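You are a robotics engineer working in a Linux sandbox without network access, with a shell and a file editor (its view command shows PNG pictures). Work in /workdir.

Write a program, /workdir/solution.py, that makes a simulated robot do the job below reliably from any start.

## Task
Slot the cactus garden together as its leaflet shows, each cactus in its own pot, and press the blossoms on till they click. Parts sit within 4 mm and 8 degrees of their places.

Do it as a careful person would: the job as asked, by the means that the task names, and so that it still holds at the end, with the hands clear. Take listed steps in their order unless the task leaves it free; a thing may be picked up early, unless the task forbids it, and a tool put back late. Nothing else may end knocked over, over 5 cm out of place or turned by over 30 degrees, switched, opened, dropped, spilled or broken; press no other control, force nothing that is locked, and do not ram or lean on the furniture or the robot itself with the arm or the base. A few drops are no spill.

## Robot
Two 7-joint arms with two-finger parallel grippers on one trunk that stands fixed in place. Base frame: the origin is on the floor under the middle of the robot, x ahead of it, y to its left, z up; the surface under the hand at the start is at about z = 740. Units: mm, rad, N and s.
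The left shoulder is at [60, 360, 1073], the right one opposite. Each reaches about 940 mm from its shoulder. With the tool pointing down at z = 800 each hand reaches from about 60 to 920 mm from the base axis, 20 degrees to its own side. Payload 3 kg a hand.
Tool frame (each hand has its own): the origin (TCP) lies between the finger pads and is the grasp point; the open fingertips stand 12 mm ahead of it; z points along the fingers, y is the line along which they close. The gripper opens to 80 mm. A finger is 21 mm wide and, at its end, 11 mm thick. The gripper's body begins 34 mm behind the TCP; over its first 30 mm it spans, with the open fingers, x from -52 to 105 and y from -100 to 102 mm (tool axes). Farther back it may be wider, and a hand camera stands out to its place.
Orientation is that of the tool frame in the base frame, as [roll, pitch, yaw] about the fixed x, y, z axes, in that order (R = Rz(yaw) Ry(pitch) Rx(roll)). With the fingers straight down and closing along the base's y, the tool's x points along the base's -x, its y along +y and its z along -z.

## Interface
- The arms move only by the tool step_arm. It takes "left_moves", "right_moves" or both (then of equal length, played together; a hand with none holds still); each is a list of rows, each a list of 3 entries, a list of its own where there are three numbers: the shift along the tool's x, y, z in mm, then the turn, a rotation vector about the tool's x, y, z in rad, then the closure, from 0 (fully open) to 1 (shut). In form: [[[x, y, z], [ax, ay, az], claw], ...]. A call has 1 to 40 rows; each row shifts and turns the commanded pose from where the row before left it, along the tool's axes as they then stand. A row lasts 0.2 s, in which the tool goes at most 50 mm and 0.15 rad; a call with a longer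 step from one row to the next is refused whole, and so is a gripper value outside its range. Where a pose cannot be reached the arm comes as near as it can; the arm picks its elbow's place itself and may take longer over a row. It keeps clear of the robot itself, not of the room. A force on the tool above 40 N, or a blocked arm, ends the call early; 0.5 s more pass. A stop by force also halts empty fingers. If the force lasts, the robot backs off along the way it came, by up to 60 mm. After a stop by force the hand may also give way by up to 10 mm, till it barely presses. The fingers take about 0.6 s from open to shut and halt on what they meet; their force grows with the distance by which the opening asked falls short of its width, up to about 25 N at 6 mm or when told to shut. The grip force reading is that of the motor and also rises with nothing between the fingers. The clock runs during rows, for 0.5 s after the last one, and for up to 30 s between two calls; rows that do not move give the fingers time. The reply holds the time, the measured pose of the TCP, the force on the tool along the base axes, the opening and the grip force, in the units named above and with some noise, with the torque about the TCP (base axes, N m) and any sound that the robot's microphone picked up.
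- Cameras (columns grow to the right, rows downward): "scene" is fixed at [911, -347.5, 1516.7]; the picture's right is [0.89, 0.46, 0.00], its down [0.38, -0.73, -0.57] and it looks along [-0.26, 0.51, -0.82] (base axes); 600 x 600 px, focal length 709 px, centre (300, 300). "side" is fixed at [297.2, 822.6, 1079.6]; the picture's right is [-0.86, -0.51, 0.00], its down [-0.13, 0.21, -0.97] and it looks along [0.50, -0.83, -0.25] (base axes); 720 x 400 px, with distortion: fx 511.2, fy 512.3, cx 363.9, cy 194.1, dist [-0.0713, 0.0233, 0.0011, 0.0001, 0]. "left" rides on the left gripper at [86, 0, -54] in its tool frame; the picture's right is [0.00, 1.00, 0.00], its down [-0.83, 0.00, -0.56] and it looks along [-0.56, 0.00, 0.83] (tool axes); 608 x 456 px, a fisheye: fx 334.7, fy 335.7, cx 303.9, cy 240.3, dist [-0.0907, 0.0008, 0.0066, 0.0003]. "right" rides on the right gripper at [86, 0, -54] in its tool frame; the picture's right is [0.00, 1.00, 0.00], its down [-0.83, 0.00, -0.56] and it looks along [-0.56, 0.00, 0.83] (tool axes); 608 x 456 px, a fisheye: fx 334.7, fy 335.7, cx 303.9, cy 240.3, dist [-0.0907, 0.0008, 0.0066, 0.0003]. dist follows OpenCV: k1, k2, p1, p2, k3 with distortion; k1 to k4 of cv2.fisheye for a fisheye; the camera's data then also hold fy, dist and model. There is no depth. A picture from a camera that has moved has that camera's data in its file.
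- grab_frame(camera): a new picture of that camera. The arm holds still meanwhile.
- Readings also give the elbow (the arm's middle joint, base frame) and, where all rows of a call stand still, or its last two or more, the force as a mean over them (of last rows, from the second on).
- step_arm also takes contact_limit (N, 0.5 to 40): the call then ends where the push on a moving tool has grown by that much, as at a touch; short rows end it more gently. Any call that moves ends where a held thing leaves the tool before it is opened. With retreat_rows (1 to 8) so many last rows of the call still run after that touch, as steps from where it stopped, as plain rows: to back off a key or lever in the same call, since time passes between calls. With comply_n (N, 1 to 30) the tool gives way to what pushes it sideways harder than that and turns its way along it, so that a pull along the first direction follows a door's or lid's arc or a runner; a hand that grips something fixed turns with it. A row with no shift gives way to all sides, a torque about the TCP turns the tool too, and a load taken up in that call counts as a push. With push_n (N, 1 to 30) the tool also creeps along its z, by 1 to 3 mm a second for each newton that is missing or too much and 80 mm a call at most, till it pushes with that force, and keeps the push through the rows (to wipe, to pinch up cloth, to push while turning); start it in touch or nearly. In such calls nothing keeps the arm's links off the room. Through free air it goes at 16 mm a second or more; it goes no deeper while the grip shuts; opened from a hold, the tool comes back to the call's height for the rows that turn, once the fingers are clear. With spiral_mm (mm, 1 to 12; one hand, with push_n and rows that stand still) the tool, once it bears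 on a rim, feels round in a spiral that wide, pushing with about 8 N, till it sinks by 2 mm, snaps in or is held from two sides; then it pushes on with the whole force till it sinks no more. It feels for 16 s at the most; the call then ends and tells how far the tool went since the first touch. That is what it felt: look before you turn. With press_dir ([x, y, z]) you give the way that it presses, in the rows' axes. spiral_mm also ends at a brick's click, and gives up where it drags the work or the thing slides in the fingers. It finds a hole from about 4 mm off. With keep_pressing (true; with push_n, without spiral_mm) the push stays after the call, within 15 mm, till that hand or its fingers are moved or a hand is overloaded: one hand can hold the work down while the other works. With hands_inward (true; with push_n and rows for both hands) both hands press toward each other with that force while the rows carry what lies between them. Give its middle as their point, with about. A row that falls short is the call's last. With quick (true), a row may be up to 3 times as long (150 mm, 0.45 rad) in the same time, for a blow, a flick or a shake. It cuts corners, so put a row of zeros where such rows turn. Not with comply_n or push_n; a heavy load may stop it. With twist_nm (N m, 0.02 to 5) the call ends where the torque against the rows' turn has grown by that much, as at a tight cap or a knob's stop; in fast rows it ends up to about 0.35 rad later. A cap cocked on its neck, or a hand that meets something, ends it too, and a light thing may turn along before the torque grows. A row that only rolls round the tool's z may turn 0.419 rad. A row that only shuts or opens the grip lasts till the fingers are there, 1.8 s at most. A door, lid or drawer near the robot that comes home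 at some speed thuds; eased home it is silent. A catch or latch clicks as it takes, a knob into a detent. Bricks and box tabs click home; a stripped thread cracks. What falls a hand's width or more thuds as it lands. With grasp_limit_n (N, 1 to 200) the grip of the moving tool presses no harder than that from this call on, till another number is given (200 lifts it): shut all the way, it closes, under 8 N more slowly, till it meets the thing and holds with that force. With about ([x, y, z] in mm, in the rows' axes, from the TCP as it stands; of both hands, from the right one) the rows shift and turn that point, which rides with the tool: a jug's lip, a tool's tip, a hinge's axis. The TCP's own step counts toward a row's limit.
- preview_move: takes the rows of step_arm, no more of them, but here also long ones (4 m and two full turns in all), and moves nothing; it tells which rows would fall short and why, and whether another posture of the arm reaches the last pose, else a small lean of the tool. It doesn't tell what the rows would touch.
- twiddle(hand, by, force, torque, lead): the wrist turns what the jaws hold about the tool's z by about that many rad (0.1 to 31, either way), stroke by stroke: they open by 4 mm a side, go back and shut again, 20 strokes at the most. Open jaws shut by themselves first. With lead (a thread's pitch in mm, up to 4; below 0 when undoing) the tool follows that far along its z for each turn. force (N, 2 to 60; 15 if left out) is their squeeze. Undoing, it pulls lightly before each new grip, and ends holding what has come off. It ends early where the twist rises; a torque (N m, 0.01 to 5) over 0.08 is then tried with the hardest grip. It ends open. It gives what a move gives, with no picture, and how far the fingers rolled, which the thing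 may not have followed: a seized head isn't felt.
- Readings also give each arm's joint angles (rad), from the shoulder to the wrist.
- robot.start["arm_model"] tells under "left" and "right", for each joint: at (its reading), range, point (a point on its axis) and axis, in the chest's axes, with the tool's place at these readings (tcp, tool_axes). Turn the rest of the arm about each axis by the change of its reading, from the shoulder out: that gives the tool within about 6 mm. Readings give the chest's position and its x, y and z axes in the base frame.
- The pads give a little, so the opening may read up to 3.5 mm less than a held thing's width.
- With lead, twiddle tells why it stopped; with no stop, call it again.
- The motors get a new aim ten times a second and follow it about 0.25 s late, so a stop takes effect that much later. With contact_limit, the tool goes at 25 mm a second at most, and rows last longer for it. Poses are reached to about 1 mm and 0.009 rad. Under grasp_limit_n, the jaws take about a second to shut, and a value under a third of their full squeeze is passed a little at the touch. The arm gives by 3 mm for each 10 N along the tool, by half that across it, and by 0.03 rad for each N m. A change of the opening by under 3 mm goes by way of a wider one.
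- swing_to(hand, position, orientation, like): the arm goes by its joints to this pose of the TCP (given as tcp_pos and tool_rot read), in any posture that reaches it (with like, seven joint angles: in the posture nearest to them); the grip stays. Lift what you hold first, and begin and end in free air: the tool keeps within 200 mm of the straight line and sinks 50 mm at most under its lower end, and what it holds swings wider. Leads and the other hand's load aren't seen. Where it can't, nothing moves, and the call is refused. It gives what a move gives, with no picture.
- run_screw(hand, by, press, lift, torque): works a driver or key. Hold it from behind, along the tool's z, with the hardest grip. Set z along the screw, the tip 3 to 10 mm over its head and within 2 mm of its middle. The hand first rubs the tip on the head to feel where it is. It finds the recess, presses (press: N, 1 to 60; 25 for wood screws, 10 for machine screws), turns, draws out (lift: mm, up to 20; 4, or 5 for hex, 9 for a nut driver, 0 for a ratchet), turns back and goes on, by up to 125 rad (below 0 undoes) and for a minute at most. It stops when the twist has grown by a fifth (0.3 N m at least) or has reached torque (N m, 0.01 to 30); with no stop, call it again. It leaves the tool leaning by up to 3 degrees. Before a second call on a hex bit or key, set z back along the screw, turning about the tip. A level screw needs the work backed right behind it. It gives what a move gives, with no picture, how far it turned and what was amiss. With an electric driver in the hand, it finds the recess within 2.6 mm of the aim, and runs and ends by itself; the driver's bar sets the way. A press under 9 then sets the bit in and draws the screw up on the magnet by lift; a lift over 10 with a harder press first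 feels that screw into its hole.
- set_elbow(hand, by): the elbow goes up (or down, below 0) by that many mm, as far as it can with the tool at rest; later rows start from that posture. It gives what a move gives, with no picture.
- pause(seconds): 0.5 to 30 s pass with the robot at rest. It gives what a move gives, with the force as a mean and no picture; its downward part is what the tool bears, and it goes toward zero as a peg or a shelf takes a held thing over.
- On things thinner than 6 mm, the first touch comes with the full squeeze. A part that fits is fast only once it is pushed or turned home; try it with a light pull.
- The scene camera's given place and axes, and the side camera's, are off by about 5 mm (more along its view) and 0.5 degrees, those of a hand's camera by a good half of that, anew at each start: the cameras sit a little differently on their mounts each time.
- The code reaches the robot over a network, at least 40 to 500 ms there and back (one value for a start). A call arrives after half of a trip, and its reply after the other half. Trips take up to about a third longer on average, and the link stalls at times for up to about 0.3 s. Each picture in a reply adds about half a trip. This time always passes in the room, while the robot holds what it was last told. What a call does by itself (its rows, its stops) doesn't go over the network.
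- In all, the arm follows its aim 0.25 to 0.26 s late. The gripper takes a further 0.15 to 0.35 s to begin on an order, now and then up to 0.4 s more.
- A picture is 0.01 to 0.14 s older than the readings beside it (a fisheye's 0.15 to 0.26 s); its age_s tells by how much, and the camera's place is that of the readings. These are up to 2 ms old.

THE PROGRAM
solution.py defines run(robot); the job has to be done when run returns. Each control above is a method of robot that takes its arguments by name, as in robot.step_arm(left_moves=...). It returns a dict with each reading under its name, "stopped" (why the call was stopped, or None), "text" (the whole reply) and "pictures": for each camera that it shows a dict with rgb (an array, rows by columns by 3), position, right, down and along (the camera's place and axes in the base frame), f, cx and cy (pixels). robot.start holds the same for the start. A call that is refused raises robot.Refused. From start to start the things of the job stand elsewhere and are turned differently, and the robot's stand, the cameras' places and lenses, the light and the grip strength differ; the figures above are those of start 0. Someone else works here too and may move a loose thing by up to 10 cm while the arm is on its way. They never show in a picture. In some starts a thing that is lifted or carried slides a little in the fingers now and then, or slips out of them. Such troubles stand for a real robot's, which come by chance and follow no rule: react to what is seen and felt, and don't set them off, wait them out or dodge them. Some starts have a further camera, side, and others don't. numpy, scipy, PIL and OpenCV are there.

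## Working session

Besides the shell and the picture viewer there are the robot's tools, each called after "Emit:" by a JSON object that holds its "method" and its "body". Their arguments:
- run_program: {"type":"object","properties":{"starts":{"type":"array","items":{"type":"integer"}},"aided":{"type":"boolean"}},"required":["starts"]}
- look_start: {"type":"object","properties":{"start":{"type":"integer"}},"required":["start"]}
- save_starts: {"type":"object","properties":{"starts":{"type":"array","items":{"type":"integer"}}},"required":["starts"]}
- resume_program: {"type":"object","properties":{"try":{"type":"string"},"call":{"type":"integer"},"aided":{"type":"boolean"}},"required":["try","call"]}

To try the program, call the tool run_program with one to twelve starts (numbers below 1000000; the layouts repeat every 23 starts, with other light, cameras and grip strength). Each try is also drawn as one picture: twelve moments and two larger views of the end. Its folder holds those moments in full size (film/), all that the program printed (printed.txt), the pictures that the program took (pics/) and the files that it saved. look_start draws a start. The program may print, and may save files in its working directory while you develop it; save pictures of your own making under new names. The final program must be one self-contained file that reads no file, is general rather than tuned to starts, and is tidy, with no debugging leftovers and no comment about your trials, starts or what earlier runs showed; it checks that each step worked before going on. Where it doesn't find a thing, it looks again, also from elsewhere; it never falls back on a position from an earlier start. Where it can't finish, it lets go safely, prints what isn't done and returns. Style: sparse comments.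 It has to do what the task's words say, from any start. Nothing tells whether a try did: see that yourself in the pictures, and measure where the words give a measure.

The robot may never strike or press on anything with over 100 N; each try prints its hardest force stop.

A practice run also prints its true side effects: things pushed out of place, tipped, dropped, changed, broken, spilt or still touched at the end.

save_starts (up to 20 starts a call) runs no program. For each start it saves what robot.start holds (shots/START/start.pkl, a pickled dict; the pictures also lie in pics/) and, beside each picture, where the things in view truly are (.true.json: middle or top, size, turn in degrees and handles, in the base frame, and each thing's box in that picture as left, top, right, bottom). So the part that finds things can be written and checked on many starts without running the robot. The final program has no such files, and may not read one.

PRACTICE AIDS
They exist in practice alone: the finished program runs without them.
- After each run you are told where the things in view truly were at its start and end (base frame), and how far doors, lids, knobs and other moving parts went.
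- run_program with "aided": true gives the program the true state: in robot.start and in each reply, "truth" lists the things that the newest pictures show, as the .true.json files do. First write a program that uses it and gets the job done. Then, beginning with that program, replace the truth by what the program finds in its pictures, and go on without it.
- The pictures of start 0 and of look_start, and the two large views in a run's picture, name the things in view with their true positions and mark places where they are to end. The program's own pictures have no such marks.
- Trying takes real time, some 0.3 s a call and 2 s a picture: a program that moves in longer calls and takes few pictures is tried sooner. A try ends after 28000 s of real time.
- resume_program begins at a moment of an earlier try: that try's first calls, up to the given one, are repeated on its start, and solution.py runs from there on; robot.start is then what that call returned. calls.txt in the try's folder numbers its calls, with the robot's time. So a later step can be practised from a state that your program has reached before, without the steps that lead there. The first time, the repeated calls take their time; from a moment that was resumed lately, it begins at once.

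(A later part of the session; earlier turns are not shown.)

View /workdir/runs/042_start132/film.png

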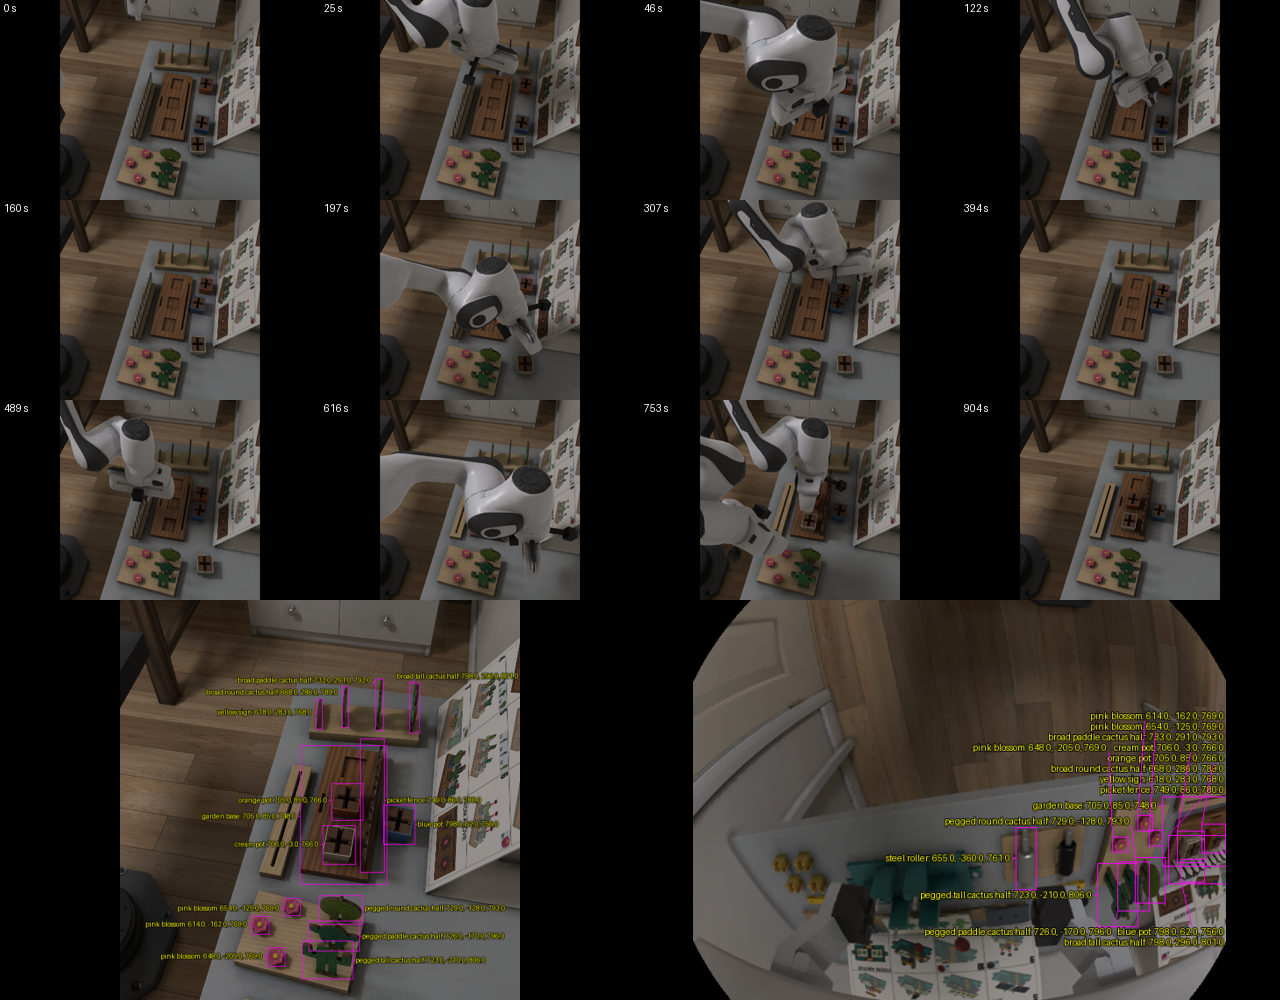

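```bash
cd /workdir && wc -l src/* && cat src/h_work.py
```

```text
    77 src/a_math.py
   237 src/b_shapes.py
   378 src/c_vision.py
   263 src/d_arm.py
   266 src/e_cell.py
   116 src/f_survey.py
   448 src/g_jobs.py
   644 src/h_work.py
  2429 total
# ---------------------------------------------------------------- keeping the things in view

SLID = np.r_[4, 0.5, 4, np.radians([1.5, 8, 1.5])]
NUDGED = np.r_[6, 6, 0.5, np.radians([0.3, 0.3, 4])]
ASKEW = np.r_[3, 3, 4, np.radians([5, 6, 4])]
FALLEN = spread(4, 7)
BORNE_OUT, PLAINLY_SEEN, BEYOND_DOUBT = 0.2, 0.27, 0.37
CLOSER_VIEWS = (-90, 55), (-15, 35), (10, 80), (70, 45)


def sightline(part, hand):
    """The direction along which a view adds most to what the holding hand's camera sees."""
    if part.shape.mask is not None:
        return part.pose[:3, 0]
    return hand[:3, 1] if leaning(part.pose) < 45 else Z


class Watcher(Survey):
    def viewpoints(self, arm, targets, poses, axis):
        """Hand poses whose camera sees each thing's points, clear of the other hand's poses; the best first."""
        other, space, boxes = self.other(arm), self.space(), arm.boxes
        spheres = np.vstack([other.spheres()] + [other.spheres(T) for T in poses if other.slack(T)])
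        centre, rated = np.mean([points.mean(0) for points in targets.values()], 0), []
        for azimuth, elevation, distance in lattice(range(0, 360, 20), (20, 30, 42, 58), (170, 215, 270, 340)):
            T = self.view(arm, centre, azimuth, elevation, distance)
            if arm.slack(T) < 10:
                continue
            own = arm.spheres(T)
            if apart(own, spheres) > 25 and self.wall_room(own) > 30 and space.hand_room(T, arm.width) > 20:
                camera, hands = T @ arm.mount.pose, [(other.pose, other.boxes), (T, boxes)]
                shares = np.array([1 - hidden(camera[:3, 3], points, hands, self.scene, thing).mean()
                                   for thing, points in targets.items()])
                sight = np.prod(shares * np.minimum(shares, 0.4)) ** (1 / len(shares))
                sight *= 0.3 ** sum(np.linalg.norm(camera[:3, 3] - place) < 80 for place in self.blind)
                rated.append((sight * (0.2 + abs(camera[:3, 2] @ axis)) / distance, T))
        return [T for _, T in best_first(rated)]

    def watch(self, arm, things, place, axis, poses=()):
        """Brings the arm's camera to where it sees the things near that place, if it can along the axis."""
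        targets = {}
        for thing in things:
            points = act(thing.pose, thing.shape.edges[:, :3])
            distance = np.linalg.norm(points - place, axis=1)
            near = points[distance < max(45, np.sort(distance)[20])]
            targets[thing] = near[::len(near) // 40 + 1]
        return any(self.travel(arm, T, insist=False) for T in self.viewpoints(arm, targets, list(poses), axis)[:32:2])

    def track(self, pictures, *things):
        """Updates the things, and what they stand on, from pictures taken near them."""
        for thing in things:
            if thing.carrier in self.arms:
                sagged = [shift(*-sag * thing.carrier.pose[2, :3]) for sag in (7, 14, 21)]
                line_up(pictures, [thing], self.scene, thing.carrier.slip, SLID, sagged)
                continue
            *riders, root = ancestors(thing)
            line_up(pictures, [root] + (riders or self.load(root)), self.scene, root.link, ASKEW if root.strayed else NUDGED)
            for rider in riders[::-1]:
                line_up(pictures, [rider], self.scene, rider.link, ASKEW if rider is thing else rider.link.sigma)
        everything = list(dict.fromkeys(t for thing in things for t in ancestors(thing)))
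        self.fit(pictures, everything)
        for thing in everything:
            if not thing.carrier:
                thing.link.set(thing.link.pose)
        keep(self, pictures)

    def follow(self, pictures, block):
        """Allows for a push along the block, which leaves most of its edges in line. Returns whether there was one."""
        before, axis = block.pose, block.pose[:3, block.shape.size.argmax()]
        pushes = [shift(*far * axis) for far in range(-88, 89, 22) if far]
        line_up(pictures, [block] + self.load(block), self.scene, block.link, NUDGED, pushes)
        return gap(before, block.pose)[0] > 12

    def confirm(self, pictures, *things, least=BORNE_OUT):
        """Tracks the things; raises Trouble if one of them isn't to be seen where it was thought to be."""
        family = [t for thing in things for t in ancestors(thing)]
        links = [t.link for t in family] + [arm.slip for arm in self.arms]
        before = [(link.pose, link.mean) for link in links]
        self.track(pictures, *things)
        log("  agree", np.array([agreement(pictures, [thing], self.scene, 0.3) for thing in things]))
        missing = [t for t in things if agreement(pictures, [t], self.scene, 0.3) < least + 0.12 * t.is_pot]
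        for thing in missing:
            thing.missing = True
        if missing:
            self.blind += [picture.pose[:3, 3] for picture in pictures]
            for link, (pose, mean) in zip(links, before):
                link.pose, link.mean = pose, mean
            raise Trouble("the %s is not to be seen in its place" % missing[0].name)

    def glance_round(self, picture):
        """Raises Trouble if the picture shows that something nearby has been moved."""
        eye = picture.pose[:3, 3]
        for thing in self.scene if all(np.linalg.norm(eye - place) > 30 for place in self.blind) else ():
            if len(thing.shape.edges) and not thing.carrier and np.linalg.norm(thing.pose[:3, 3] - eye) < 300:
                pose = thing.link.pose
                align([picture], [thing], self.scene, thing.link, AT_REST * 0.7)
                share, thing.link.pose = agreement([picture], [thing], self.scene, 0.5), pose
                if share < 0.16:
                    thing.missing = True
                    self.blind.append(eye)
                    raise Trouble("the %s seems to have been moved" % thing.name)

    def whereabouts(self, pictures, thing, centre):
        """The best fits of a thing that may have been moved or have fallen: (quality, pose), the best first."""
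        shape, around = thing.shape, scattered(shift(*centre[:2], self.table), (170, 170))
        known = [thing.pose] + [T for T in (thing.origin, thing.aim) if T is not None and thing.strayed]
        results = self.try_places(pictures, thing, known, ASKEW if shape.falls else STANDING)
        if results[0][0] < 0.45:
            relief = Relief(self, thing)
            found = self.seek(pictures, thing, [around], STANDING)
            if shape.falls:
                lying = [relief.rested(tumbled(around @ fall)) for fall in shape.falls]
                found += self.seek(pictures, thing, lying, FALLEN, True)
                found += self.seek(pictures, thing, [relief.rested(around)], STANDING)
            for quality, pose in [result for result in found if not shape.falls or relief.bears(result[1])]:
                alike = [pose @ turn("z", a) for a in range(0, 360, 2 * shape.guise or 180)]
                pose = min(alike, key=lambda T: gap(thing.pose, T)[1])
                results.append((quality * (0.95 if thing.strayed else 0.8), pose))
        return best_first(results)

    def polish(self, pictures, thing, results):
        """The best fit of a fallen thing near the given ones; one in which it lies level is preferred."""
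        rng, middle = np.random.default_rng(0), shift(z=thing.shape.height / 2)
        results = self.try_places(pictures, thing, [pose for _, pose in best_first(results)[:8]], FALLEN * 0.6)
        for _ in range(3):
            shaken = [T @ middle @ twist(rng.normal(size=6) * FALLEN) @ inv(middle) for _, T in results[:4] * 3]
            results = best_first(results[:3] + self.try_places(pictures, thing, shaken, FALLEN))
        pose = results[0][1] @ middle
        axis = np.abs(pose[2, :3]).argmax()
        pose[:3, :3] = Rotation.align_vectors([Z * pose[2, axis]], [pose[:3, axis]])[0].as_matrix() @ pose[:3, :3]
        sigma = np.r_[3, 3, 3, 0.005 + 0.07 * np.eye(3)[axis]]
        quality, pose = self.try_places(pictures, thing, [pose @ inv(middle)], sigma)[0]
        return best_first(results + [(1.1 * quality, pose)])[0]

    def relocate(self, pictures, thing, asides=()):
        """Finds the thing anew, in the pictures or else in further ones along the table. Returns whether it could."""
        def moved(pose):
            return thing.strayed or np.greater(gap(thing.pose, pose), (6, 12)).any()

        found = []
        for aside in (None, *asides):
            centre = np.r_[thing.pose[:2, 3], self.table + 20] + (aside or 0) * self.things["base"].pose[:3, 1]
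            pictures = pictures if aside is None else self.overview(centre, 380)
            results = self.whereabouts(pictures, thing, centre)
            quality, pose = results[0]
            log("  look for", thing.name, aside, np.array([r[0] for r in results[:6]]), pose[:3, 3], round(leaning(pose)))
            if thing.shape.falls and quality > 0.17 and (moved(pose) or quality < PLAINLY_SEEN):
                pictures = pictures + self.overview(act(pose, thing.shape.hull).mean(0), 220, CLOSER_VIEWS)
                results += self.whereabouts(pictures, thing, pose[:3, 3]) if quality < 0.4 else []
                quality, pose = self.polish(pictures, thing, results)
                log("  closer", quality, pose[:3, 3], round(leaning(pose)))
            found.append((quality, pose))
            keep(self, pictures)
            if quality > (BEYOND_DOUBT if thing.strayed else PLAINLY_SEEN):
                break
        quality, pose = best_first(found)[0]
        if quality > PLAINLY_SEEN and moved(pose):
            thing.strayed = bool(thing.shape.falls) and not (thing.is_pot and self.on_table(pose))
            thing.put(pose, spread(1.5, 2) if thing.strayed else AT_REST)
        elif quality > PLAINLY_SEEN:
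            thing.put(pose, carrier=thing.carrier)
        keep(self, pictures)
        compare(self, self.robot.truth, [thing.name])
        return quality > PLAINLY_SEEN

    def look_for(self, thing):
        """Searches for the thing, before it for what it stood on, and after it for what it may have struck."""
        def doubtful(other, least):
            return other.carrier not in self.arms and agreement(pictures, [other], self.scene, 0.5) < least

        pictures, root = self.overview(np.r_[thing.pose[:2, 3], self.table + 30]), ancestors(thing)[-1]
        if not root.shape.falls:
            self.follow(pictures, root)
        for carrier in ancestors(thing)[:0:-1]:
            if doubtful(carrier, BORNE_OUT):
                self.relocate(pictures, carrier, [0])
        fallen = thing.strayed
        if not self.relocate(pictures, thing, (0, 200, -200)) and fallen:
            raise Lost("the %s is not to be found" % thing.name)
        thing.missing = False
        for other in sorted(self.scene, key=lambda t: len(t.chain)) if fallen or thing.strayed else ():
            if len(other.shape.edges) and gap(other.pose, thing.pose)[0] < 200 and doubtful(other, 0.15):
                self.relocate(pictures, other)

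    def look_in_hand(self, arm):
        """Finds how a part has come to lie in the fingers."""
        part, observer = arm.held, self.other(arm)
        lifted = raised(arm.pose, max(0, self.table + 200 - arm.pose[2, 3]))
        self.park(observer, [lifted])
        self.travel(arm, lifted)
        pictures = [self.picture(arm)]
        for axis in (arm.pose[:3, 1], arm.pose[:3, 0]):
            pictures += [self.picture(observer)] if self.watch(observer, [part], arm.pose[:3, 3], axis) else []
        pads = arm.pose @ turn("x", 90)
        guesses = scattered(pads, (35, 35)) @ inv(pads) @ part.pose
        results = self.try_places(pictures, part, [part.pose], FALLEN) + self.seek(pictures, part, [guesses], FALLEN, True)
        quality, pose = max(results, key=lambda r: r[0])
        log("  in hand", np.array([r[0] for r in results]), between(part.pose, pose) * DEG)
        keep(self, pictures)
        part.missing = False
        if quality > BORNE_OUT:
            arm.hold(part, pose)
        else:
            self.set_down(arm)

    def let_go(self, arm):
        arm.lose()
        arm.grip(min(arm.width + SPARE, 80))
        arm.move(raised(arm.pose, 60), 10, contact_limit=15)

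    def set_down(self, arm):
        """Puts the held part back where it came from, or else where there's most room, and lets go."""
        part, space, in_use, relief = arm.held, self.space(), self.stretch(), Relief(self, arm.held)
        grip, middle = inv(arm.pose) @ part.pose, part.shape.height / 2 * Z
        hand = part.origin @ inv(grip)
        attitude = (hand if leaning(hand @ DOWN) < 45 else DOWN) @ grip
        attitude = shift(*-act(attitude, middle)) @ attitude
        base, grid = self.things["base"].pose, lattice(range(-90, 121, 30), range(-300, 301, 30), range(0, 360, 45))
        places = relief.rested(np.array([base @ shift(x, y) @ turn("z", angle) @ attitude for x, y, angle in grid]))
        spots = [raised(P, 4) @ inv(grip) for P in places if in_use(act(P, middle)) and P[2, 3] < self.table + 150]
        spots.sort(key=lambda T: relief.clearances(T @ grip).mean() - 2 * space.room(T @ grip, part.shape.boxes, 3)
                   - space.hand_room(raised(T, 20), 80, 40) / 3)
        with contextlib.suppress(Trouble):
            self.park(self.other(arm), spots[:1])
        for T in [part.origin @ inv(grip)] * (not part.strayed) + spots:
            if space.hand_room(T, arm.width + SPARE) > 1 and arm.slack(T) and self.travel(arm, raised(T, 50)):
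                for offset in act(part.pose, ACROSS) - part.pose[:3, 3]:
                    arm.move(shift(*offset + 20 * Z) @ T, 10, contact_limit=8)
                    arm.move(shift(*offset) @ T, 2.5, contact_limit=4)
                    if (arm.reading - T)[2, 3] < 3:
                        break
                self.let_go(arm)
                raise Trouble("the %s had to be set down" % part.name)
        raise Lost("there's no room to set down the " + part.name)


# ---------------------------------------------------------------- handling the parts


class Builder(Watcher):
    def approach(self, plan, opening):
        """Brings the hand over the part, looking at it on the way. Returns the hand's pose on the part."""
        arm, part, pictures = plan.arm, plan.job.part, []
        T = part.pose @ plan.grasp
        before = part.pose  # dbg

        def look():
            pictures.append(self.picture(arm))
            self.confirm(pictures[-1:], part)
            self.glance_round(pictures[-1])
            if np.greater(gap(T, part.pose @ plan.grasp), (9, 9)).any():
                raise Trouble("the %s stands otherwise than was thought" % part.name)

        self.park(self.other(arm), [T, raised(T, 100), plan.target])
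        arm.grip(80)
< truncated lines 264-360 >
..., 80, 50) for _, U in poses]
                             + [space.room(T @ inv(giver.pose) @ giver.held.pose, giver.held.shape.boxes, 50)])
                if margin > 35:
                    rated.append((30 * upward + T[2, 3] / 10 - min([arm.slack(U) for arm, U in poses] + [25]), T))
        return [T for _, T in sorted(rated, key=lambda r: r[0])]

    def hand_over(self, plan):
        """The planned hand takes the part from the other in the air."""
        taker, giver, part = plan.arm, self.other(plan.arm), plan.job.part
        self.park(taker)
        if not any(self.travel(giver, T) for T in self.meetings(giver, taker, plan.grasp)[:10]):
            raise Trouble("the hands find no place to meet")
        taker.grip(80)
        T, pictures = part.pose @ plan.grasp, [self.picture(giver)]
        for axis in (T[:3, 1], T[:3, 0]):
            pictures += [self.picture(taker)] if self.watch(taker, [part], T[:3, 3], axis) else []
        self.confirm(pictures, part)
        log(" meeting", between(np.eye(4), giver.slip.pose) * DEG)
        planner = Planner(self, plan.job)
        if planner.taking(planner.held[0])(plan) == np.inf:
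            raise Trouble("the %s has shifted in the hand" % part.name)
        taker.grip(min(plan.width + SPARE, 80))
        if not self.travel(taker, part.pose @ plan.grasp @ shift(z=-100)):
            taker.shunned.append(plan.target)
            raise Trouble("no way to the other hand")
        try:
            taker.move(part.pose @ plan.grasp @ shift(z=-45), 15, contact_limit=6)
            taker.run([taker.pose] * 2)
            giver.run([giver.pose])
            self.confirm(pictures[1:] + [self.picture(giver), self.picture(taker)], part)
            T = part.pose @ plan.grasp
            if not (taker.move(T @ shift(z=-30), 10, contact_limit=6) and taker.move(T, 5, contact_limit=4)
                    and taker.run([T] * 2) and taker.close_on(part, plan.width)):
                log(" short by", between(T, taker.reading) * DEG, sound(taker))
                taker.shunned.append(plan.target)
                raise Trouble("the %s hand did not get hold of the %s" % (taker.side, part.name))
        except Trouble:
            taker.grip(min(plan.width + SPARE, 80))
            taker.move(taker.pose @ shift(z=-90), 15, contact_limit=15)
            raise
        pose, giver.held = part.pose, None
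        taker.hold(part, pose)
        giver.grip(min(giver.width + SPARE, 80))
        giver.move(giver.pose @ shift(z=-100), 10, contact_limit=15)
        taker.run([taker.pose])
        self.park(giver, [plan.target])
        self.check_turn(taker)

    def aim(self, plan, height, lead=None):
        """The hand's pose that holds the part so high over its seat."""
        job, attitude = plan.job, plan.ending if lead is None else lead
        return job.host.pose @ plan.seat @ shift(z=height) @ attitude @ inv(job.part.pose) @ plan.arm.pose

    def place(self, plan):
        job, arm, observer = plan.job, plan.arm, self.other(plan.arm)
        job.part.aim = job.host.pose @ plan.seat
        if not self.travel(arm, self.aim(plan, plan.entry + 25)):
            self.park(observer, [plan.target])
            if not self.travel(arm, self.aim(plan, plan.entry + 25)):
                arm.shunned.append(plan.target)
                raise Trouble("no way to the place of the " + job.part.name)
        for _ in range(2):
            self.hover(plan)
            mark(self, "hover " + job.part.name, plan)
            if not arm.reaches(straight(arm.pose, self.aim(plan, 0), 15)):
                log(" observer away")
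                self.park(observer, [plan.target])
            if self.insert(plan):
                return self.release(plan)
            arm.move(self.aim(plan, plan.entry + 12, job.lead), 10)
            arm.hold(job.part, job.part.pose)
        arm.shunned.append(plan.target)
        job.host.missing = not job.host.shape.falls
        raise Trouble("the %s won't go in" % job.part.name)

    def hover(self, plan):
        """Lines the part up just over its place, by both cameras."""
        job, arm, observer = plan.job, plan.arm, self.other(plan.arm)
        place = act(job.host.pose @ plan.seat, job.depth * Z)
        poses = [raised(arm.pose, h) for h in (60, -plan.entry / 2, -plan.entry - 20)]
        watching = self.watch(observer, [job.part, job.host], place, sightline(job.part, arm.pose), poses)
        for look in range(5):
            pictures = [self.picture(a) for a in [arm] + [observer] * watching]
            if not look and not job.host.shape.falls and self.follow(pictures, job.host):
                raise Trouble("the %s has been moved" % job.host.name)
            self.confirm(pictures, job.part, job.host)
            if job.clicks:
                self.check_petals(arm, pictures[0])
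            log(" slip", between(np.eye(4), arm.slip.pose) * DEG, "off", between(job.host.pose @ plan.seat, job.part.pose) * DEG, watching)
            start, target = arm.pose, self.aim(plan, plan.entry + (3 if look else 5), job.lead)
            if not (arm.move(target, 10, contact_limit=8) and arm.run([target] * 2)):
                if "other arm" in arm.reply["text"]:
                    self.blind.append(pictures[-1].pose[:3, 3])
                    self.park(observer, [plan.target])
                else:
                    arm.shunned.append(plan.target)
                raise Trouble("the %s hand can't line up the %s" % (arm.side, job.part.name))
            if look and np.less(gap(start, target), (4.5, 2.5)).all():
                return

    def insert(self, plan):
        """Lowers the part; where it meets an edge on the way, it tries a little to each side."""
        job, arm = plan.job, plan.arm
        axes, start = (job.host.pose @ plan.seat)[:3, :3], arm.pose
        ends = [self.aim(plan, 1, job.lead)] * (job.lead is not None) + [self.aim(plan, -3)]
        for offset in job.offsets if job.depth else job.offsets[:1]:
            sunk = max(0, (start - arm.pose)[:3, 3] @ axes[:, 2] - 2.5)
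            above = shift(*axes @ (offset - sunk * Z)) @ start
            way = [shift(*axes[:, 2] * 2.5) @ arm.pose, above, above] if offset.any() else [start]
            for T in ends:
                way += straight(way[-1], shift(*axes @ offset) @ T, 1.2 if job.depth < 30 else 2.5, 0.004)
            arm.run(way, contact_limit=4)
            left = (arm.reading - ends[-1])[:3, 3] @ axes[:, 2] - 3
            log(" insert", offset[:2], left, bool(arm.reply["stopped"]), sound(arm))
            if job.clicks and not job.part.clicked and left < PEG - 2:
                arm.move(shift(*axes @ (offset - 4 * Z)) @ ends[-1], 1.2, contact_limit=14)
                log(" press", (arm.reading - ends[-1])[:3, 3] @ axes[:, 2] - 3, sound(arm))
            if job.part.clicked if job.clicks else left < 2.5:
                return True
            if offset.any() and (start - arm.reading)[:3, 3] @ axes[:, 2] < 0.8:
                break
        return False

    def release(self, plan):
        job, arm, part = plan.job, plan.arm, plan.job.part
        arm.held, part.strayed = None, False
        part.put(job.host.pose @ plan.seat, PLAY if job.depth else AT_REST, job.host)
        arm.grip(release_opening(plan))
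        arm.move(raised(arm.pose, 50), 10)
        self.confirm([self.picture(a) for a in self.arms], part, least=PLAINLY_SEEN)
        log(" placed", between(job.host.pose @ plan.seat, part.pose) * DEG)

    def examine(self, job):
        """Takes a closer look, from two sides, at a part that seems to sit not quite right."""
        if self.seated(job) or not self.seated(job, 6):
            return
        part, pictures = job.part, []
        seat = min((job.host.pose @ job.seat @ turn("z", a) for a in job.turns), key=lambda T: gap(T, part.pose)[1])
        part.put(seat, PLAY, job.host)
        for arm, axis in zip(self.arms, (X, unit(X + Y))):
            self.park(self.other(arm))
            if self.watch(arm, [part, job.host], act(seat, job.depth * Z), seat[:3, :3] @ axis):
                pictures.append(self.picture(arm))
        self.confirm(pictures, part)
        log(" examined", part.name, len(pictures), between(seat, part.pose) * DEG)

    def recover(self):
        """After a mishap the hands rise clear of the things, and what's missing is looked for."""
        for arm in self.arms:
            arm.run([arm.pose] * 3)
            if self.space().hand_room(arm.pose, arm.width) < 15:
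                arm.move(raised(arm.pose, 50), 10, contact_limit=15)
            if not arm.held and self.space().hand_room(arm.pose, 80) > 5:
                arm.grip(80)
        for thing in self.scene:
            if thing.missing and thing.carrier in self.arms:
                self.look_in_hand(thing.carrier)
            elif thing.missing:
                self.look_for(thing)

    def seated(self, job, leeway=1):
        part, middle = job.part, shift(z=job.part.shape.height / 2)
        if part.carrier in self.arms or part.missing:
            return False
        pose = inv(job.host.pose) @ part.pose @ middle
        gaps = np.array([gap(job.seat @ turn("z", angle) @ middle, pose) for angle in job.turns])
        return part.clicked and gaps[0, 0] < 6 * leeway if job.clicks else (gaps / leeway < job.tolerance).all(1).any()

    def done(self, job):
        """Whether the part is seated; if so, it counts as riding on its host from now on."""
        if not self.seated(job):
            return False
        job.part.strayed = False
        job.part.put(job.part.pose, PLAY, job.host)
        return True

    def advance(self, job, early):
        """Takes the part one stage on; if it's early, only towards a better grasp. Returns whether there was one."""
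        part, planner = job.part, Planner(self, job, early)
        barred = self.load(part) or any(t.strayed for t in ancestors(job.host))
        plan = not barred and planner.plan() or None
        log(part.name, describe(plan, self), "HELD" * len(planner.held))
        if planner.held and not plan:
            job.slides = max(job.slides - 1, 0)
            self.set_down(part.carrier)
        elif planner.held:
            (self.place if plan.arm is part.carrier else self.hand_over)(plan)
        elif not plan or early and plan.job is job:
            return False
        elif plan.width:
            self.pick(plan)
        else:
            job.slides -= 1
            self.slide(plan)
        return True

    def install(self, job, early=False):
        """Works on the job till it's done or there's no way on."""
        troubles, mended = 0, 0
        self.robot.pause(seconds=0.5)  # so that the link isn't silent through several jobs' planning
        for _ in range(30):
            try:
                if mended < troubles:
                    self.recover()
                    mended = troubles
                self.examine(job)
                if self.done(job) or not self.advance(job, early):
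                    return
            except Trouble as trouble:
                troubles += 1
                if isinstance(trouble, Lost) or troubles > 10:
                    raise
                print("Trying again:", trouble)
                log("TROUBLE", trouble)
                mark(self, "trouble")
        raise Lost("too many tries with the " + job.part.name)

    def make_way(self, job, halves):
        """Stands the cactus half that keeps the hand from a pot in the fence's empty block."""
        half = min(halves, key=lambda other: gap(other.part.pose, job.part.pose)[0])
        options = []
        for y in (70, -70):
            aside = Job(half.part, self.things["fence block"], shift(0, y, 6), SLOT_DEPTH, half.grasps)
            aside.tolerance, plans = (8, 10), Planner(self, aside).direct()
            with supposing([aside]):
                plan = plans and Planner(self, job).plan()
            options += [(plans[0].cost + plan.cost, y, aside)] if plan else []
        if options:
            self.install(min(options)[2])
            self.install(job)

    def build(self, steps):
        """Always works on the first step that isn't done."""
        for job in 2 * steps[1]:
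            self.install(job, early=True)
        for _ in range(len(steps) + 6):
            jobs = next(filter(None, ([job for job in jobs if not self.done(job)] for jobs in steps)), None)
            if not jobs and self.inspect([job for jobs in steps for job in jobs]):
                return
            for job in easiest_order(self, jobs or []):
                self.install(job)
                if job.stops and not self.seated(job):
                    self.make_way(job, steps[2] + steps[3])
                compare(self, self.robot.truth, [job.part.name, 'base'])
                mark(self, job.part.name + ' done')

    def inspect(self, jobs):
        """Looks the garden over from several sides. Returns whether all the jobs are done."""
        pictures = self.overview(act(self.things["base"].pose, 60 * Z), 270)
        self.track(pictures, self.things["base"])
        for job in jobs:
            line_up(pictures, [job.part], self.scene, job.part.link, ASKEW)
            share = agreement(pictures, [job.part], self.scene, 0.3)
            log(" inspect", job.part.name, share, between(job.host.pose @ job.seat, job.part.pose) * DEG)
            if share < BORNE_OUT:
                self.relocate(pictures, job.part)
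        keep(self, pictures)
        for job in jobs:
            with contextlib.suppress(Trouble):
                self.examine(job)
        return all(map(self.seated, jobs))

    def withdraw(self):
        """Lets go of what's still held, at worst on what lies under the hand, and takes the hands clear."""
        for arm in self.arms:
            with contextlib.suppress(Trouble, self.robot.Refused):
                if arm.held:
                    self.set_down(arm)
            with contextlib.suppress(Trouble, self.robot.Refused):
                if arm.held:
                    arm.move(raised(arm.pose, self.table - arm.pose[2, 3]), 5, contact_limit=4)
                if arm.held and arm.reply["stopped"]:
                    self.let_go(arm)
        for arm in self.arms if self.things else ():
            with contextlib.suppress(Trouble, self.robot.Refused):
                if self.space().hand_room(arm.pose, arm.width) < 15:
                    arm.move(raised(arm.pose, 50), 10, contact_limit=15)
                self.park(arm)


def run(robot):
    builder, steps = Builder(robot), []
    try:
        builder.survey()
        steps = leaflet_steps(builder.things)
        builder.build(steps)
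    except Exception as trouble:
        print("Can't go on:", trouble)
        log(traceback.format_exc())
    builder.withdraw()
    left = [job.part.name for jobs in steps for job in jobs if not builder.seated(job)] if steps else ["everything"]
    print("Not done: " + ", ".join(left) if left else "The cactus garden is complete.")
```

```bash
cd /workdir && cat src/g_jobs.py
```

```text
# ---------------------------------------------------------------- the leaflet's steps

# offsets to try at a slot, in sweeps because the joints stick, and at a hole
ACROSS = np.outer([0, 0.6, -0.6, -1.2, -1.8, -2.3, -1.5, -0.9, -0.3, 0.3, 0.9, 1.3, 1.8, 2.3], X)
AROUND = 1.3 * np.array([(0, 0, 0), (1, 0, 0), (-1, 0, 0), (0, 1, 0), (0, -1, 0),
                         (1, 1, 0), (-1, -1, 0), (1, -1, 0), (-1, 1, 0)])
TILTS = (0, 8, -8, 15, -15, 22, -22, 30, -30)
SLOT_DEPTH, POCKET_DEPTH, POT_DEPTH, PEG = 10.0, 6.0, 26.0, 8.0
SEATED = ((np.eye(4), 0),)
FINGERTIPS = lattice((-9, 9), (-9, 9), [12])


class Job:
    """One part to be put in one place.

    seat: its pose on the host when done, but for the turns that leave it alike; depth: how far it slides in;
    grasps: hand poses on the part, each with the width between the pads and a cost;
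    endings: poses on the seat at which it may be let go, each with a cost;
    stops: jobs that set the part down on the way, for a better grasp; after: jobs that will be in its way."""

    def __init__(self, part, host, seat, depth, grasps, turns=(0, 180), endings=SEATED):
        self.part, self.host, self.seat, self.depth = part, host, seat, depth
        self.grasps, self.turns, self.endings = grasps, turns, endings
        self.stops, self.after, self.slides, self.lead, self.clicks = [], [], 3, None, False
        self.tolerance = (3.2, 6.5)
        self.offsets = ACROSS if part.shape.mask is not None else AROUND


def clear_of_palm(part, grasps):
    return [g for g in grasps if distance_to_boxes(act(inv(g[0]), part.shape.hull), BODY) > 3]


def grasps_on(part, height, width, yaws, tilts, cost=0.0):
    return clear_of_palm(part, [(shift(z=height) @ turn("z", yaw) @ turn("y", tilt) @ DOWN, width, cost + abs(tilt) / 10)
                                for yaw in yaws for tilt in tilts])


def interim_grasps(part):
    """Holds on the faces of a flat part, from all round, for between two changes of hands."""
    grasps = []
    for yaw, angle, aside in lattice((90, -90), range(0, 360, 30), (0, 25, -25)) if part.shape.mask is not None else ():
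        frame = shift(z=part.shape.height / 2) @ turn("z", yaw) @ turn("y", angle) @ shift(aside)
        hull = act(inv(frame), part.shape.hull)
        band = hull[np.abs(hull[:, 0]) < 4, 2]
        grasps += [(frame @ shift(z=band.min() + 10), PLY, abs(aside) / 10)] if len(band) > 20 else []
    return clear_of_palm(part, grasps)


def pot_grasps(yaws):
    """A pot may be gripped askew, near one end or just by its rim, if there's no room for better."""
    rim, grasps = border(octagon(*POT), 1), []
    for yaw, aside in lattice(yaws, (0, 9, -9)):
        skew, frame = abs((yaw + 45) % 90 - 45), turn("z", yaw) @ shift(aside)
        span = act(inv(frame), rim)
        span = span[np.abs(span[:, 0]) < 11, 1]
        frame = frame @ shift(y=(span.max() + span.min()) / 2)
        for tilt, low in lattice(TILTS + (38, -38, 45, -45), (8, 4, -1)) if skew < 23 or not aside else ():
            cost = abs(tilt) / 10 + abs(aside) / 3 + min(skew, 20) / 6 + 0.65 * (8 - low)
            grasps.append((frame @ shift(z=POT[2] - low) @ turn("y", tilt) @ DOWN, np.ptp(span), cost))
    return grasps


def lies_flat(part):
    return np.ptp(act(part.pose, part.shape.hull)[:, 2]) < 12


def touches(part):
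    """Poses of the shut hand that press on the part from above; on a pot, with an edge of the fingertips."""
    shape, pose, poses = part.shape, part.pose, []
    if shape.guise:
        spots = [np.r_[act(pose, shape.height / 2 * Z)[:2], act(pose, shape.hull)[:, 2].max()]]
    else:
        spots = act(pose, shape.hull[(shape.covers(shape.hull) > 3) & (shape.hull[:, 0] * pose[2, 0] > 0.8 * PLY / 2)])
        spots = np.random.default_rng(0).permutation(spots)[:30]
    rolls = (15, -15, 25, -25) if part.is_pot else (0, 10, -10, 20, -20)
    for yaw, tilt, roll in lattice(range(0, 360, 15), (0, 15, -15, 30, -30), rolls):
        T = turn("z", yaw + heading(pose)) @ turn("y", tilt) @ turn("x", roll) @ DOWN
        tips = act(T, FINGERTIPS)
        lowest = tips[tips[:, 2] < tips[:, 2].min() + 0.5].mean(0)
        poses += [(inv(pose) @ shift(*spot - lowest) @ T, 0, abs(tilt) / 15 + abs(roll) / 20) for spot in spots]
    return poses


def pinches(part):
    """Ways of pinching a part from above, however it lies. At a flat one they end level with its upper face."""
    shape, flat, small, grasps = part.shape, lies_flat(part), part.shape.size.max() < 30, []
    frames = [turn("x", 90), turn("x", -90)] + [turn("z", a) for a in range(0, 360, 15 if small else 90)]
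    for frame, angle in itertools.product(frames, np.arange(0, 360, 7.5 if small else 10)):
        frame = frame @ turn("y", angle)
        slant = leaning(part.pose @ frame @ DOWN)
        hull = act(inv(frame), shape.hull)
        for x in spaced(hull[:, 0].min() + 5, hull[:, 0].max() - 5, 6) if slant < (35 if flat else 66) else ():
            band = hull[np.abs(hull[:, 0] - x) < 10.5]
            for depth in (20,) if flat else (8, 11, 14, 17, 20) if small else (3.5, 8, 13, 20):
                tips = band[:, 2].min() + depth
                gripped = band[band[:, 2] < tips]
                sides = gripped[:, 1].min(), gripped[:, 1].max()
                less, more = sorted((gripped[np.abs(gripped[:, 1] - side) < 1.2][:, ::2] for side in sides), key=len)
                touch, width = np.ptp(more, axis=0), sides[1] - sides[0]
                opposed = (np.abs(less.mean(0) - more.mean(0)) < touch / 2 + (7 if small else 2)).all()
                if opposed and touch.max() > 5 and 0.8 * shape.size.min() < width < 73:
                    lever = abs(x - hull[:, 0].mean()) + abs(np.mean(sides) - hull[:, 1].mean())
                    aside = abs(((less if small else more)[:, 0].mean() + more[:, 0].mean()) / 2 - x)
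                    cost = slant / 8 + 50 / touch.max() + 20 / depth + lever / 20 + aside / 2
                    grasp = frame @ shift(x, np.mean(sides), tips - 12)
                    if flat:
                        above = act(part.pose @ frame, more.mean(0) @ [X, Z] + np.mean(sides) * Y)[2] + PLY / 2
                        hand = part.pose @ grasp
                        grasp = grasp @ shift(z=(above - act(hand, FINGERTIPS)[:, 2].min()) / hand[2, 2])
                    grasps.append((grasp, width, cost + slant / 5 * flat))
    return grasps


def brushes(part, pose, grasp, opening):
    """Whether the open hand would touch the part, standing at that pose, as it rises from the grasp."""
    return any(distance_to_boxes(act(inv(raised(pose @ grasp, h)) @ pose, part.shape.hull), hand_boxes(opening)) < -1
               for h in (0, 6, 12, 24, 40))


def fence_job(things):
    part, seat = things["fence"], shift(SLOT_OFFSET, 0, BOARD[2] - SLOT_DEPTH)
    job = Job(part, things["base"], seat, SLOT_DEPTH, grasps_on(part, 43, PLY, (90, -90), TILTS))
    job.lead = shift(y=-98) @ turn("x", 2) @ shift(y=98)
    return job


def pot_job(things, colour):
    seat, foot = shift(0, POCKETS[colour], BOARD[2] - POCKET_DEPTH), POT_FOOT[1] / 2
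    endings = SEATED + tuple((shift(y=side * foot) @ turn("x", -side * roll) @ shift(y=-side * foot), 2 + roll / 3)
                             for roll in (5, 9, 13) for side in (1, -1))
    job = Job(things[colour + " pot"], things["base"], seat, POCKET_DEPTH, pot_grasps((0, 180)), endings=endings)
    side, grasps = np.sign(POCKETS[colour]), pot_grasps(np.arange(0, 360, 7.5))
    places = [(side * y, (96 - y) / 10) for y in (68, 82, 96)] if side else [(y, 0) for y in (0, 14, -14, 28, -28)]
    spots = [(shift(-36, y, BOARD[2]) @ turn("z", angle), cost)
             for y, cost in places for angle in (0, 15, -15, 30, -30, 50, -50, 90)]
    job.stops = [Job(job.part, job.host, spot, 0, grasps, endings=[(np.eye(4), cost)])
                 for spot, cost in spots + [(shift(94), 0)]]
    return job


def broad_job(things, cactus):
    part = things["broad " + cactus]
    grasps = [g for below, cost in ((24, 0), (16, 1.5), (9, 4))
              for g in grasps_on(part, part.shape.height - below, PLY, (90, -90), TILTS, cost)]
    return Job(part, things[CACTI[cactus] + " pot"], shift(z=POT[2] - POT_DEPTH), POT_DEPTH, grasps)


def pegged_job(things, cactus):
    part, broad = things["pegged " + cactus], things["broad " + cactus]
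    grasps = [g for below, cost in ((15, 0), (9, 4))
              for g in grasps_on(part, part.shape.height - below, PLY, (90, -90), TILTS, cost)]
    endings = [(shift(z=early), early / 10) for early in (12, 15, 18, 21, 24)]
    return Job(part, broad, turn("z", 90), broad.shape.height, grasps, endings=endings)


def blossom_job(things, name, cactus):
    part, host = things[name], things["pegged " + cactus]
    grasps = grasps_on(part, 16, 22, range(30, 360, 60), TILTS) + grasps_on(part, 16, 25, range(0, 360, 60), TILTS, 2)
    job = Job(part, host, shift(z=host.shape.height - PEG) @ turn("z", 90), PEG, grasps, range(0, 360, 60))
    job.clicks = True
    return job


def sign_job(things):
    """With the cacti in place there's room only for a slanting hand that holds the sign by its ends."""
    grasps = [(shift(z=height) @ turn("y", side * tilt) @ turn("z", yaw) @ DOWN, 66, 1.5 * (height - 27))
              for height, tilt, side, yaw in lattice((27, 28.5, 30), range(40, 66, 2), (1, -1), (0, 180))]
    seat, endings = shift(-SLOT_OFFSET, 0, BOARD[2] - SLOT_DEPTH), [(shift(z=early), early) for early in (0, 2, 4)]
    job = Job(things["sign"], things["base"], seat, SLOT_DEPTH, grasps, endings=endings)
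    job.tolerance = (3.5, 15)  # its lean is hard to see, but at the right height the slot holds it upright
    return job


def leaflet_steps(things):
    fence, (left, middle, right) = fence_job(things), [pot_job(things, colour) for colour in POCKETS]
    left.after, right.after, middle.after = [fence], [fence], [fence, left, right]
    return [[fence], [left, right, middle],
            [broad_job(things, cactus) for cactus in CACTI], [pegged_job(things, cactus) for cactus in CACTI],
            [blossom_job(things, "blossom %d" % i, cactus) for i, cactus in enumerate(CACTI)], [sign_job(things)]]


class Plan(collections.namedtuple("Plan", "cost job arm grasp width seat ending", defaults=(None, None))):
    @property
    def target(self):
        """The hand's pose as it lets go."""
        return self.job.host.pose @ self.seat @ self.ending @ self.grasp

    @property
    def entry(self):
        """How far the part slides in before it's let go."""
        return self.job.depth - self.ending[2, 3] * (self.ending[2, 2] == 1)


STOPPING, SLIDING, DRAGGING, ROLLING, PINCHING, RELAYING, SETTING_DOWN = 8.0, 4.0, 30.0, 80.0, 10.0, 30.0, 110.0


def release_opening(plan):
    return min(80, plan.width + 8 + 1.3 * leaning(plan.ending))


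def rated(plans, rate, limit=np.inf, keep=1):
    """Adds rate(plan) to the plans' costs and returns the few cheapest."""
    best = []
    for plan in sorted(plans, key=lambda p: p.cost):
        if plan.cost >= limit:
            break
        plan = plan._replace(cost=plan.cost + rate(plan))
        if plan.cost < limit:
            best = sorted(best + [plan], key=lambda p: p.cost)[:keep]
            limit = best[-1].cost if len(best) == keep else limit
    return best


def tightness(room):
    return 60 / room ** 2 + 8 / room


def distinct(plans):
    """The cheapest plan for each hold."""
    return list({(p.arm, id(p.grasp)): p for p in sorted(plans, key=lambda p: -p.cost)}.values())


def cheapest(plans, most=np.inf):
    return min([plan.cost for plan in plans] + [most])


class Planner:
    """Chooses hand, grasp and way of letting go for one part.

    early: the jobs that come before this one have yet to be done."""

    def __init__(self, cell, job, early=False):
        self.cell, self.job, self.part, self.early, self.rooms = cell, job, job.part, early, {}
        arm = self.part.carrier
        self.held = [Plan(0, job, arm, inv(self.part.pose) @ arm.pose, arm.width + 1)] if arm in cell.arms else []
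        self.now = cell.space(job.part)
        with supposing(job.after * early):
            self.later = cell.space(job.part) if early else self.now
            self.ready = not job.stops or self.vacant(job, 2) and not (early and (self.held or self.part.strayed))

    def finals(self):
        """The best ways of putting the part in its place, however it's come by."""
        return rated(self.endings(self.job, self.holds(self.job)), self.placing(self.later), keep=80)

    def booked(self):
        """Hand poses and openings that are needed for the pots that go in before this one."""
        plans = [plan for job in self.job.after if job.stops for plan in Planner(self.cell, job, self.early).direct()]
        return [use for plan in plans for use in ((plan.job.part.pose @ plan.grasp, plan.width + SPARE),
                                                  (plan.target, release_opening(plan)))]

    def pinches(self):
        """All the holds on a part that has fallen, the best first."""
        grasps = pinches(self.part) if self.part.strayed and not self.held else ()
        lying = Job(self.part, self.job.host, inv(self.job.host.pose) @ self.part.pose, 0, grasps, (0,))
        return sorted(self.endings(lying, self.holds(lying), PINCHING), key=lambda p: p.cost)

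    def makeshifts(self):
        """The present hold, or the holds that can be had on a fallen part where it lies."""
        return self.held or rated(self.pinches, self.picking(self.now, self.part.pose), keep=500)

    def stations(self):
        """The pot's stops that are of use, each with what it costs to go on from there."""
        stations = []
        for stop in self.job.stops:
            there = stop.host.pose @ stop.seat
            onward = self.vacant(stop, 8) and rated(self.finals, self.picking(self.later, there))
            if onward:
                pot = Space([Thing("pot", self.part.shape, there)], -np.inf)
                crowding = sum(tightness(max(pot.hand_room(*use), 1.5)) for use in self.booked)
                stations.append((stop, onward[0].cost + STOPPING + crowding))
        return stations

    def takers(self):
        """Holds for a hand that takes the part over, each with what it costs to go on from there."""
        job = self.job
        plans = rated(self.endings(job, self.holds(job)) * self.ready, self.placing(self.later), keep=200)
        plans = distinct(plans + self.staged(4, np.inf, 200))
        interim = self.holds(Job(self.part, job.host, job.seat, 0, interim_grasps(self.part)))
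        return plans + [hold._replace(cost=hold.cost + last.cost + RELAYING, job=job, seat=last.seat, ending=last.ending)
                        for hold in interim for last in rated(plans, self.taking(hold))]

    def rating(self, space, arm, T, opening, rise):
        key = (space, T.round(2).tobytes(), opening)
        if key not in self.rooms:
            room = 12
            for h in (0, 15, 40):
                room = space.hand_room(raised(T, h), opening, room) if room > 0.5 else room
            self.rooms[key] = room
        room = self.rooms[key]
        slack = room > 0.5 and arm.slack(T) and min(arm.slack(T), arm.slack(raised(T, rise)))
        if not slack or self.cell.wall_room(arm.spheres(T)) < 15:
            return np.inf
        failures = sum(np.exp(-np.square(np.divide(gap(T, S), 12)).sum()) for S in arm.shunned)
        return tightness(room) + 100 / (min(slack, 25) + 3) - 4.6 + 8 * failures if failures < 2.5 else np.inf

    def picking(self, space, start):
        def rate(plan):
            cost = self.rating(space, plan.arm, start @ plan.grasp, plan.width + SPARE, 60)
            awkward = cost < np.inf and leaning(start) > 5
            return np.inf if awkward and brushes(self.part, start, plan.grasp, plan.width + SPARE) else cost
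        return rate

    def placing(self, space):
        def rate(plan):
            target, opening = plan.target, release_opening(plan)
            cost = self.rating(space, plan.arm, target, opening, plan.job.depth + 25)
            awkward = cost < np.inf and (self.held or self.part.strayed)
            return np.inf if awkward and brushes(self.part, target @ inv(plan.grasp), plan.grasp, opening) else cost
        return rate

    def taking(self, first):
        """Rates holds by the room that they leave to the other hand at its first hold."""
        giver = Space([Thing("hand", hand_shape(round(first.width + SPARE)), first.grasp)], -np.inf)

        def rate(plan):
            room = 15 * (plan.arm is not first.arm)
            for back in (0, 10, 25, 50):
                room = giver.hand_room(plan.grasp @ shift(z=-back), plan.width + SPARE, room) if room > 3 else 0
            return 60 / room - 4 if room > 3 else np.inf
        return rate

    def holds(self, job):
        return [Plan(cost, job, arm, grasp, width) for arm in self.cell.arms for grasp, width, cost in job.grasps]

    def endings(self, job, holds, extra=0):
        ways = [(job.seat @ turn("z", angle), ending, cost) for angle in job.turns for ending, cost in job.endings]
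        return [hold._replace(cost=hold.cost + cost + extra, job=job, seat=seat, ending=ending)
                for hold in holds for seat, ending, cost in ways]

    def vacant(self, job, room):
        """Whether a pot at the job's seat would keep that far from the other pots."""
        others = [t for t in self.cell.scene if t is not self.part and t.is_pot]
        return bool(Space(others, -np.inf).room(job.host.pose @ job.seat, self.part.shape.boxes) > room)

    def direct(self):
        """The best plan that takes the part straight to its place, in a list that may be empty."""
        job = self.job
        if not self.ready:
            return []
        picking = self.picking(self.later, self.part.pose)
        holds = self.held or rated(self.holds(job), picking, keep=40) + self.makeshifts
        best = rated(self.endings(job, holds), self.placing(self.later))
        return job.stops and not self.held and rated(self.finals, picking, cheapest(best)) or best

    def stops(self, holds, limit, keep=1):
        """Plans for setting the pot down where it can be grasped anew."""
        options = [plan for stop, cost in (self.stations if holds else ()) for plan in self.endings(stop, holds, cost)]
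        return rated(options, self.placing(self.now), limit, keep)

    def staged(self, dearest, limit, keep):
        """Plans that lead to a stop from the pot's good grasps."""
        holds = self.holds(self.job.stops[0]) if self.job.stops else []
        return self.stops([hold for hold in holds if hold.cost < dearest], limit, keep)

    def onward(self, hold):
        """What it costs at least to go on from the hold."""
        holds = [hold._replace(cost=0)]
        cost = cheapest(rated(self.endings(self.job, holds) * self.ready, self.placing(self.later)), SETTING_DOWN)
        cost = cheapest(self.stops(holds, cost), cost) - RELAYING
        return cheapest(rated(self.takers, self.taking(hold), cost), cost) + RELAYING

    def free_places(self):
        """Poses to which the part can be slid in a straight line, within the stretch of table that's in use."""
        part, start, hull = self.part, self.part.pose, self.part.shape.hull
        layers = [hull[np.abs(hull[:, 2] - z) < 6] for z in np.arange(4, part.shape.height, 8)]
        boxes, bottom = np.array([(layer.min(0), layer.max(0)) for layer in layers]), act(start, hull)[:, 2].min()
        taller = [t for t in self.cell.scene if t is not part and act(t.pose, t.shape.hull)[:, 2].max() > bottom + 5]
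        floor = Space(taller, -np.inf)
        room, in_use = floor.room(start, boxes), self.cell.stretch()
        for angle in range(0, 360, 5 if part.strayed else 15):
            for far in range(5, 225 if part.strayed else 125, 5):
                there = shift(*turn("z", angle + heading(self.cell.wall))[:3, 0] * far) @ start
                if floor.room(there, boxes) < min(3, room + far / 20) or not in_use(act(there, boxes.mean((0, 1)))):
                    break
                if far in (20, 35, 55, 80, 120) and angle % 15 == 0 or far in (100, 140, 180, 220) and part.strayed:
                    yield there

    def slides(self, limit):
        """The best plan for sliding the part to where it's easier to grasp."""
        job, start, finals, options = self.job, self.part.pose, self.finals, []
        toll = SLIDING if not self.part.strayed else ROLLING if job.clicks else DRAGGING
        if self.pinches:
            some = [self.pinches[i - 1] for i in np.unique(np.geomspace(1, len(self.pinches), 500).astype(int))]
            finals = finals * self.ready + rated(some, self.onward, limit - toll, 150)
        spare = limit - toll - cheapest(finals)
        pressing = Job(self.part, job.host, start, 0, touches(self.part) if spare > 0 else ())
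        presses = rated(self.holds(pressing), self.picking(self.now, start), spare, 50)
        staged = distinct(self.staged(6, limit - toll, 600)) if presses else []
        for there in self.free_places() if presses else ():
            onward = rated(finals, self.picking(self.later, there), limit - toll)
            onward = rated(staged, self.picking(self.now, there), cheapest(onward, limit - toll)) or onward
            slide = Job(self.part, job.host, inv(job.host.pose) @ there, 0, (), (0,))
            options += self.endings(slide, presses, onward[0].cost + toll + gap(start, there)[0] / 100) if onward else []
        return rated(options, lambda plan: max(
            self.rating(self.now, plan.arm, T, 0, 50) for T in straight(start @ plan.grasp, plan.target, 25)), limit)

    def relay(self, limit):
        """The next plan for one hand to hold the part anyhow and for the other to take it over, in a list."""
        limit, best = limit - RELAYING, []
        for first in self.makeshifts:
            for second in rated(self.takers, self.taking(first), limit - first.cost) if first.cost < limit else ():
                limit = first.cost + second.cost
                best = [(second if self.held else first)._replace(cost=limit + RELAYING)]
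        return best

    def plan(self):
        """The direct plan or, where that's better, one that first brings the part into an easier place or hold; or None."""
        job, part, best = self.job, self.part, self.direct()
        if job.stops and self.finals:
            holds = self.held or rated(self.holds(job.stops[0]), self.picking(self.now, part.pose),
                                       cheapest(best) - STOPPING - cheapest(self.finals), 30) + self.makeshifts
            best = self.stops(holds, cheapest(best)) or best
        best = self.relay(cheapest(best)) or best
        if job.slides and not self.held and (part.strayed or job.stops) and self.finals:
            best = best or [hold._replace(cost=hold.cost + SETTING_DOWN) for hold in self.makeshifts[:1]]
            best = self.slides(cheapest(best, 260 if part.strayed else 90)) or best
        return best[0] if best else None


@contextlib.contextmanager
def supposing(jobs):
    """Within this, the things stand as if the jobs were done."""
    homes = [(job.part, job.part.link, job.part.carrier) for job in jobs]
    for job in jobs:
        job.part.link, job.part.carrier = Link(job.seat, PLAY), job.host
    yield
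    for part, link, carrier in homes:
        part.link, part.carrier = link, carrier


def easiest_order(cell, jobs):
    """The order of one step's jobs in which the parts are least in each other's way."""
    @functools.cache
    def cost(job, done):
        with supposing(done):
            planner = Planner(cell, job)
            return cheapest(planner.direct(), 22 + cheapest(planner.finals, 50))

    return min(itertools.permutations(jobs),
               key=lambda order: sum(cost(job, frozenset(order[:i])) ** 2 for i, job in enumerate(order)))
```

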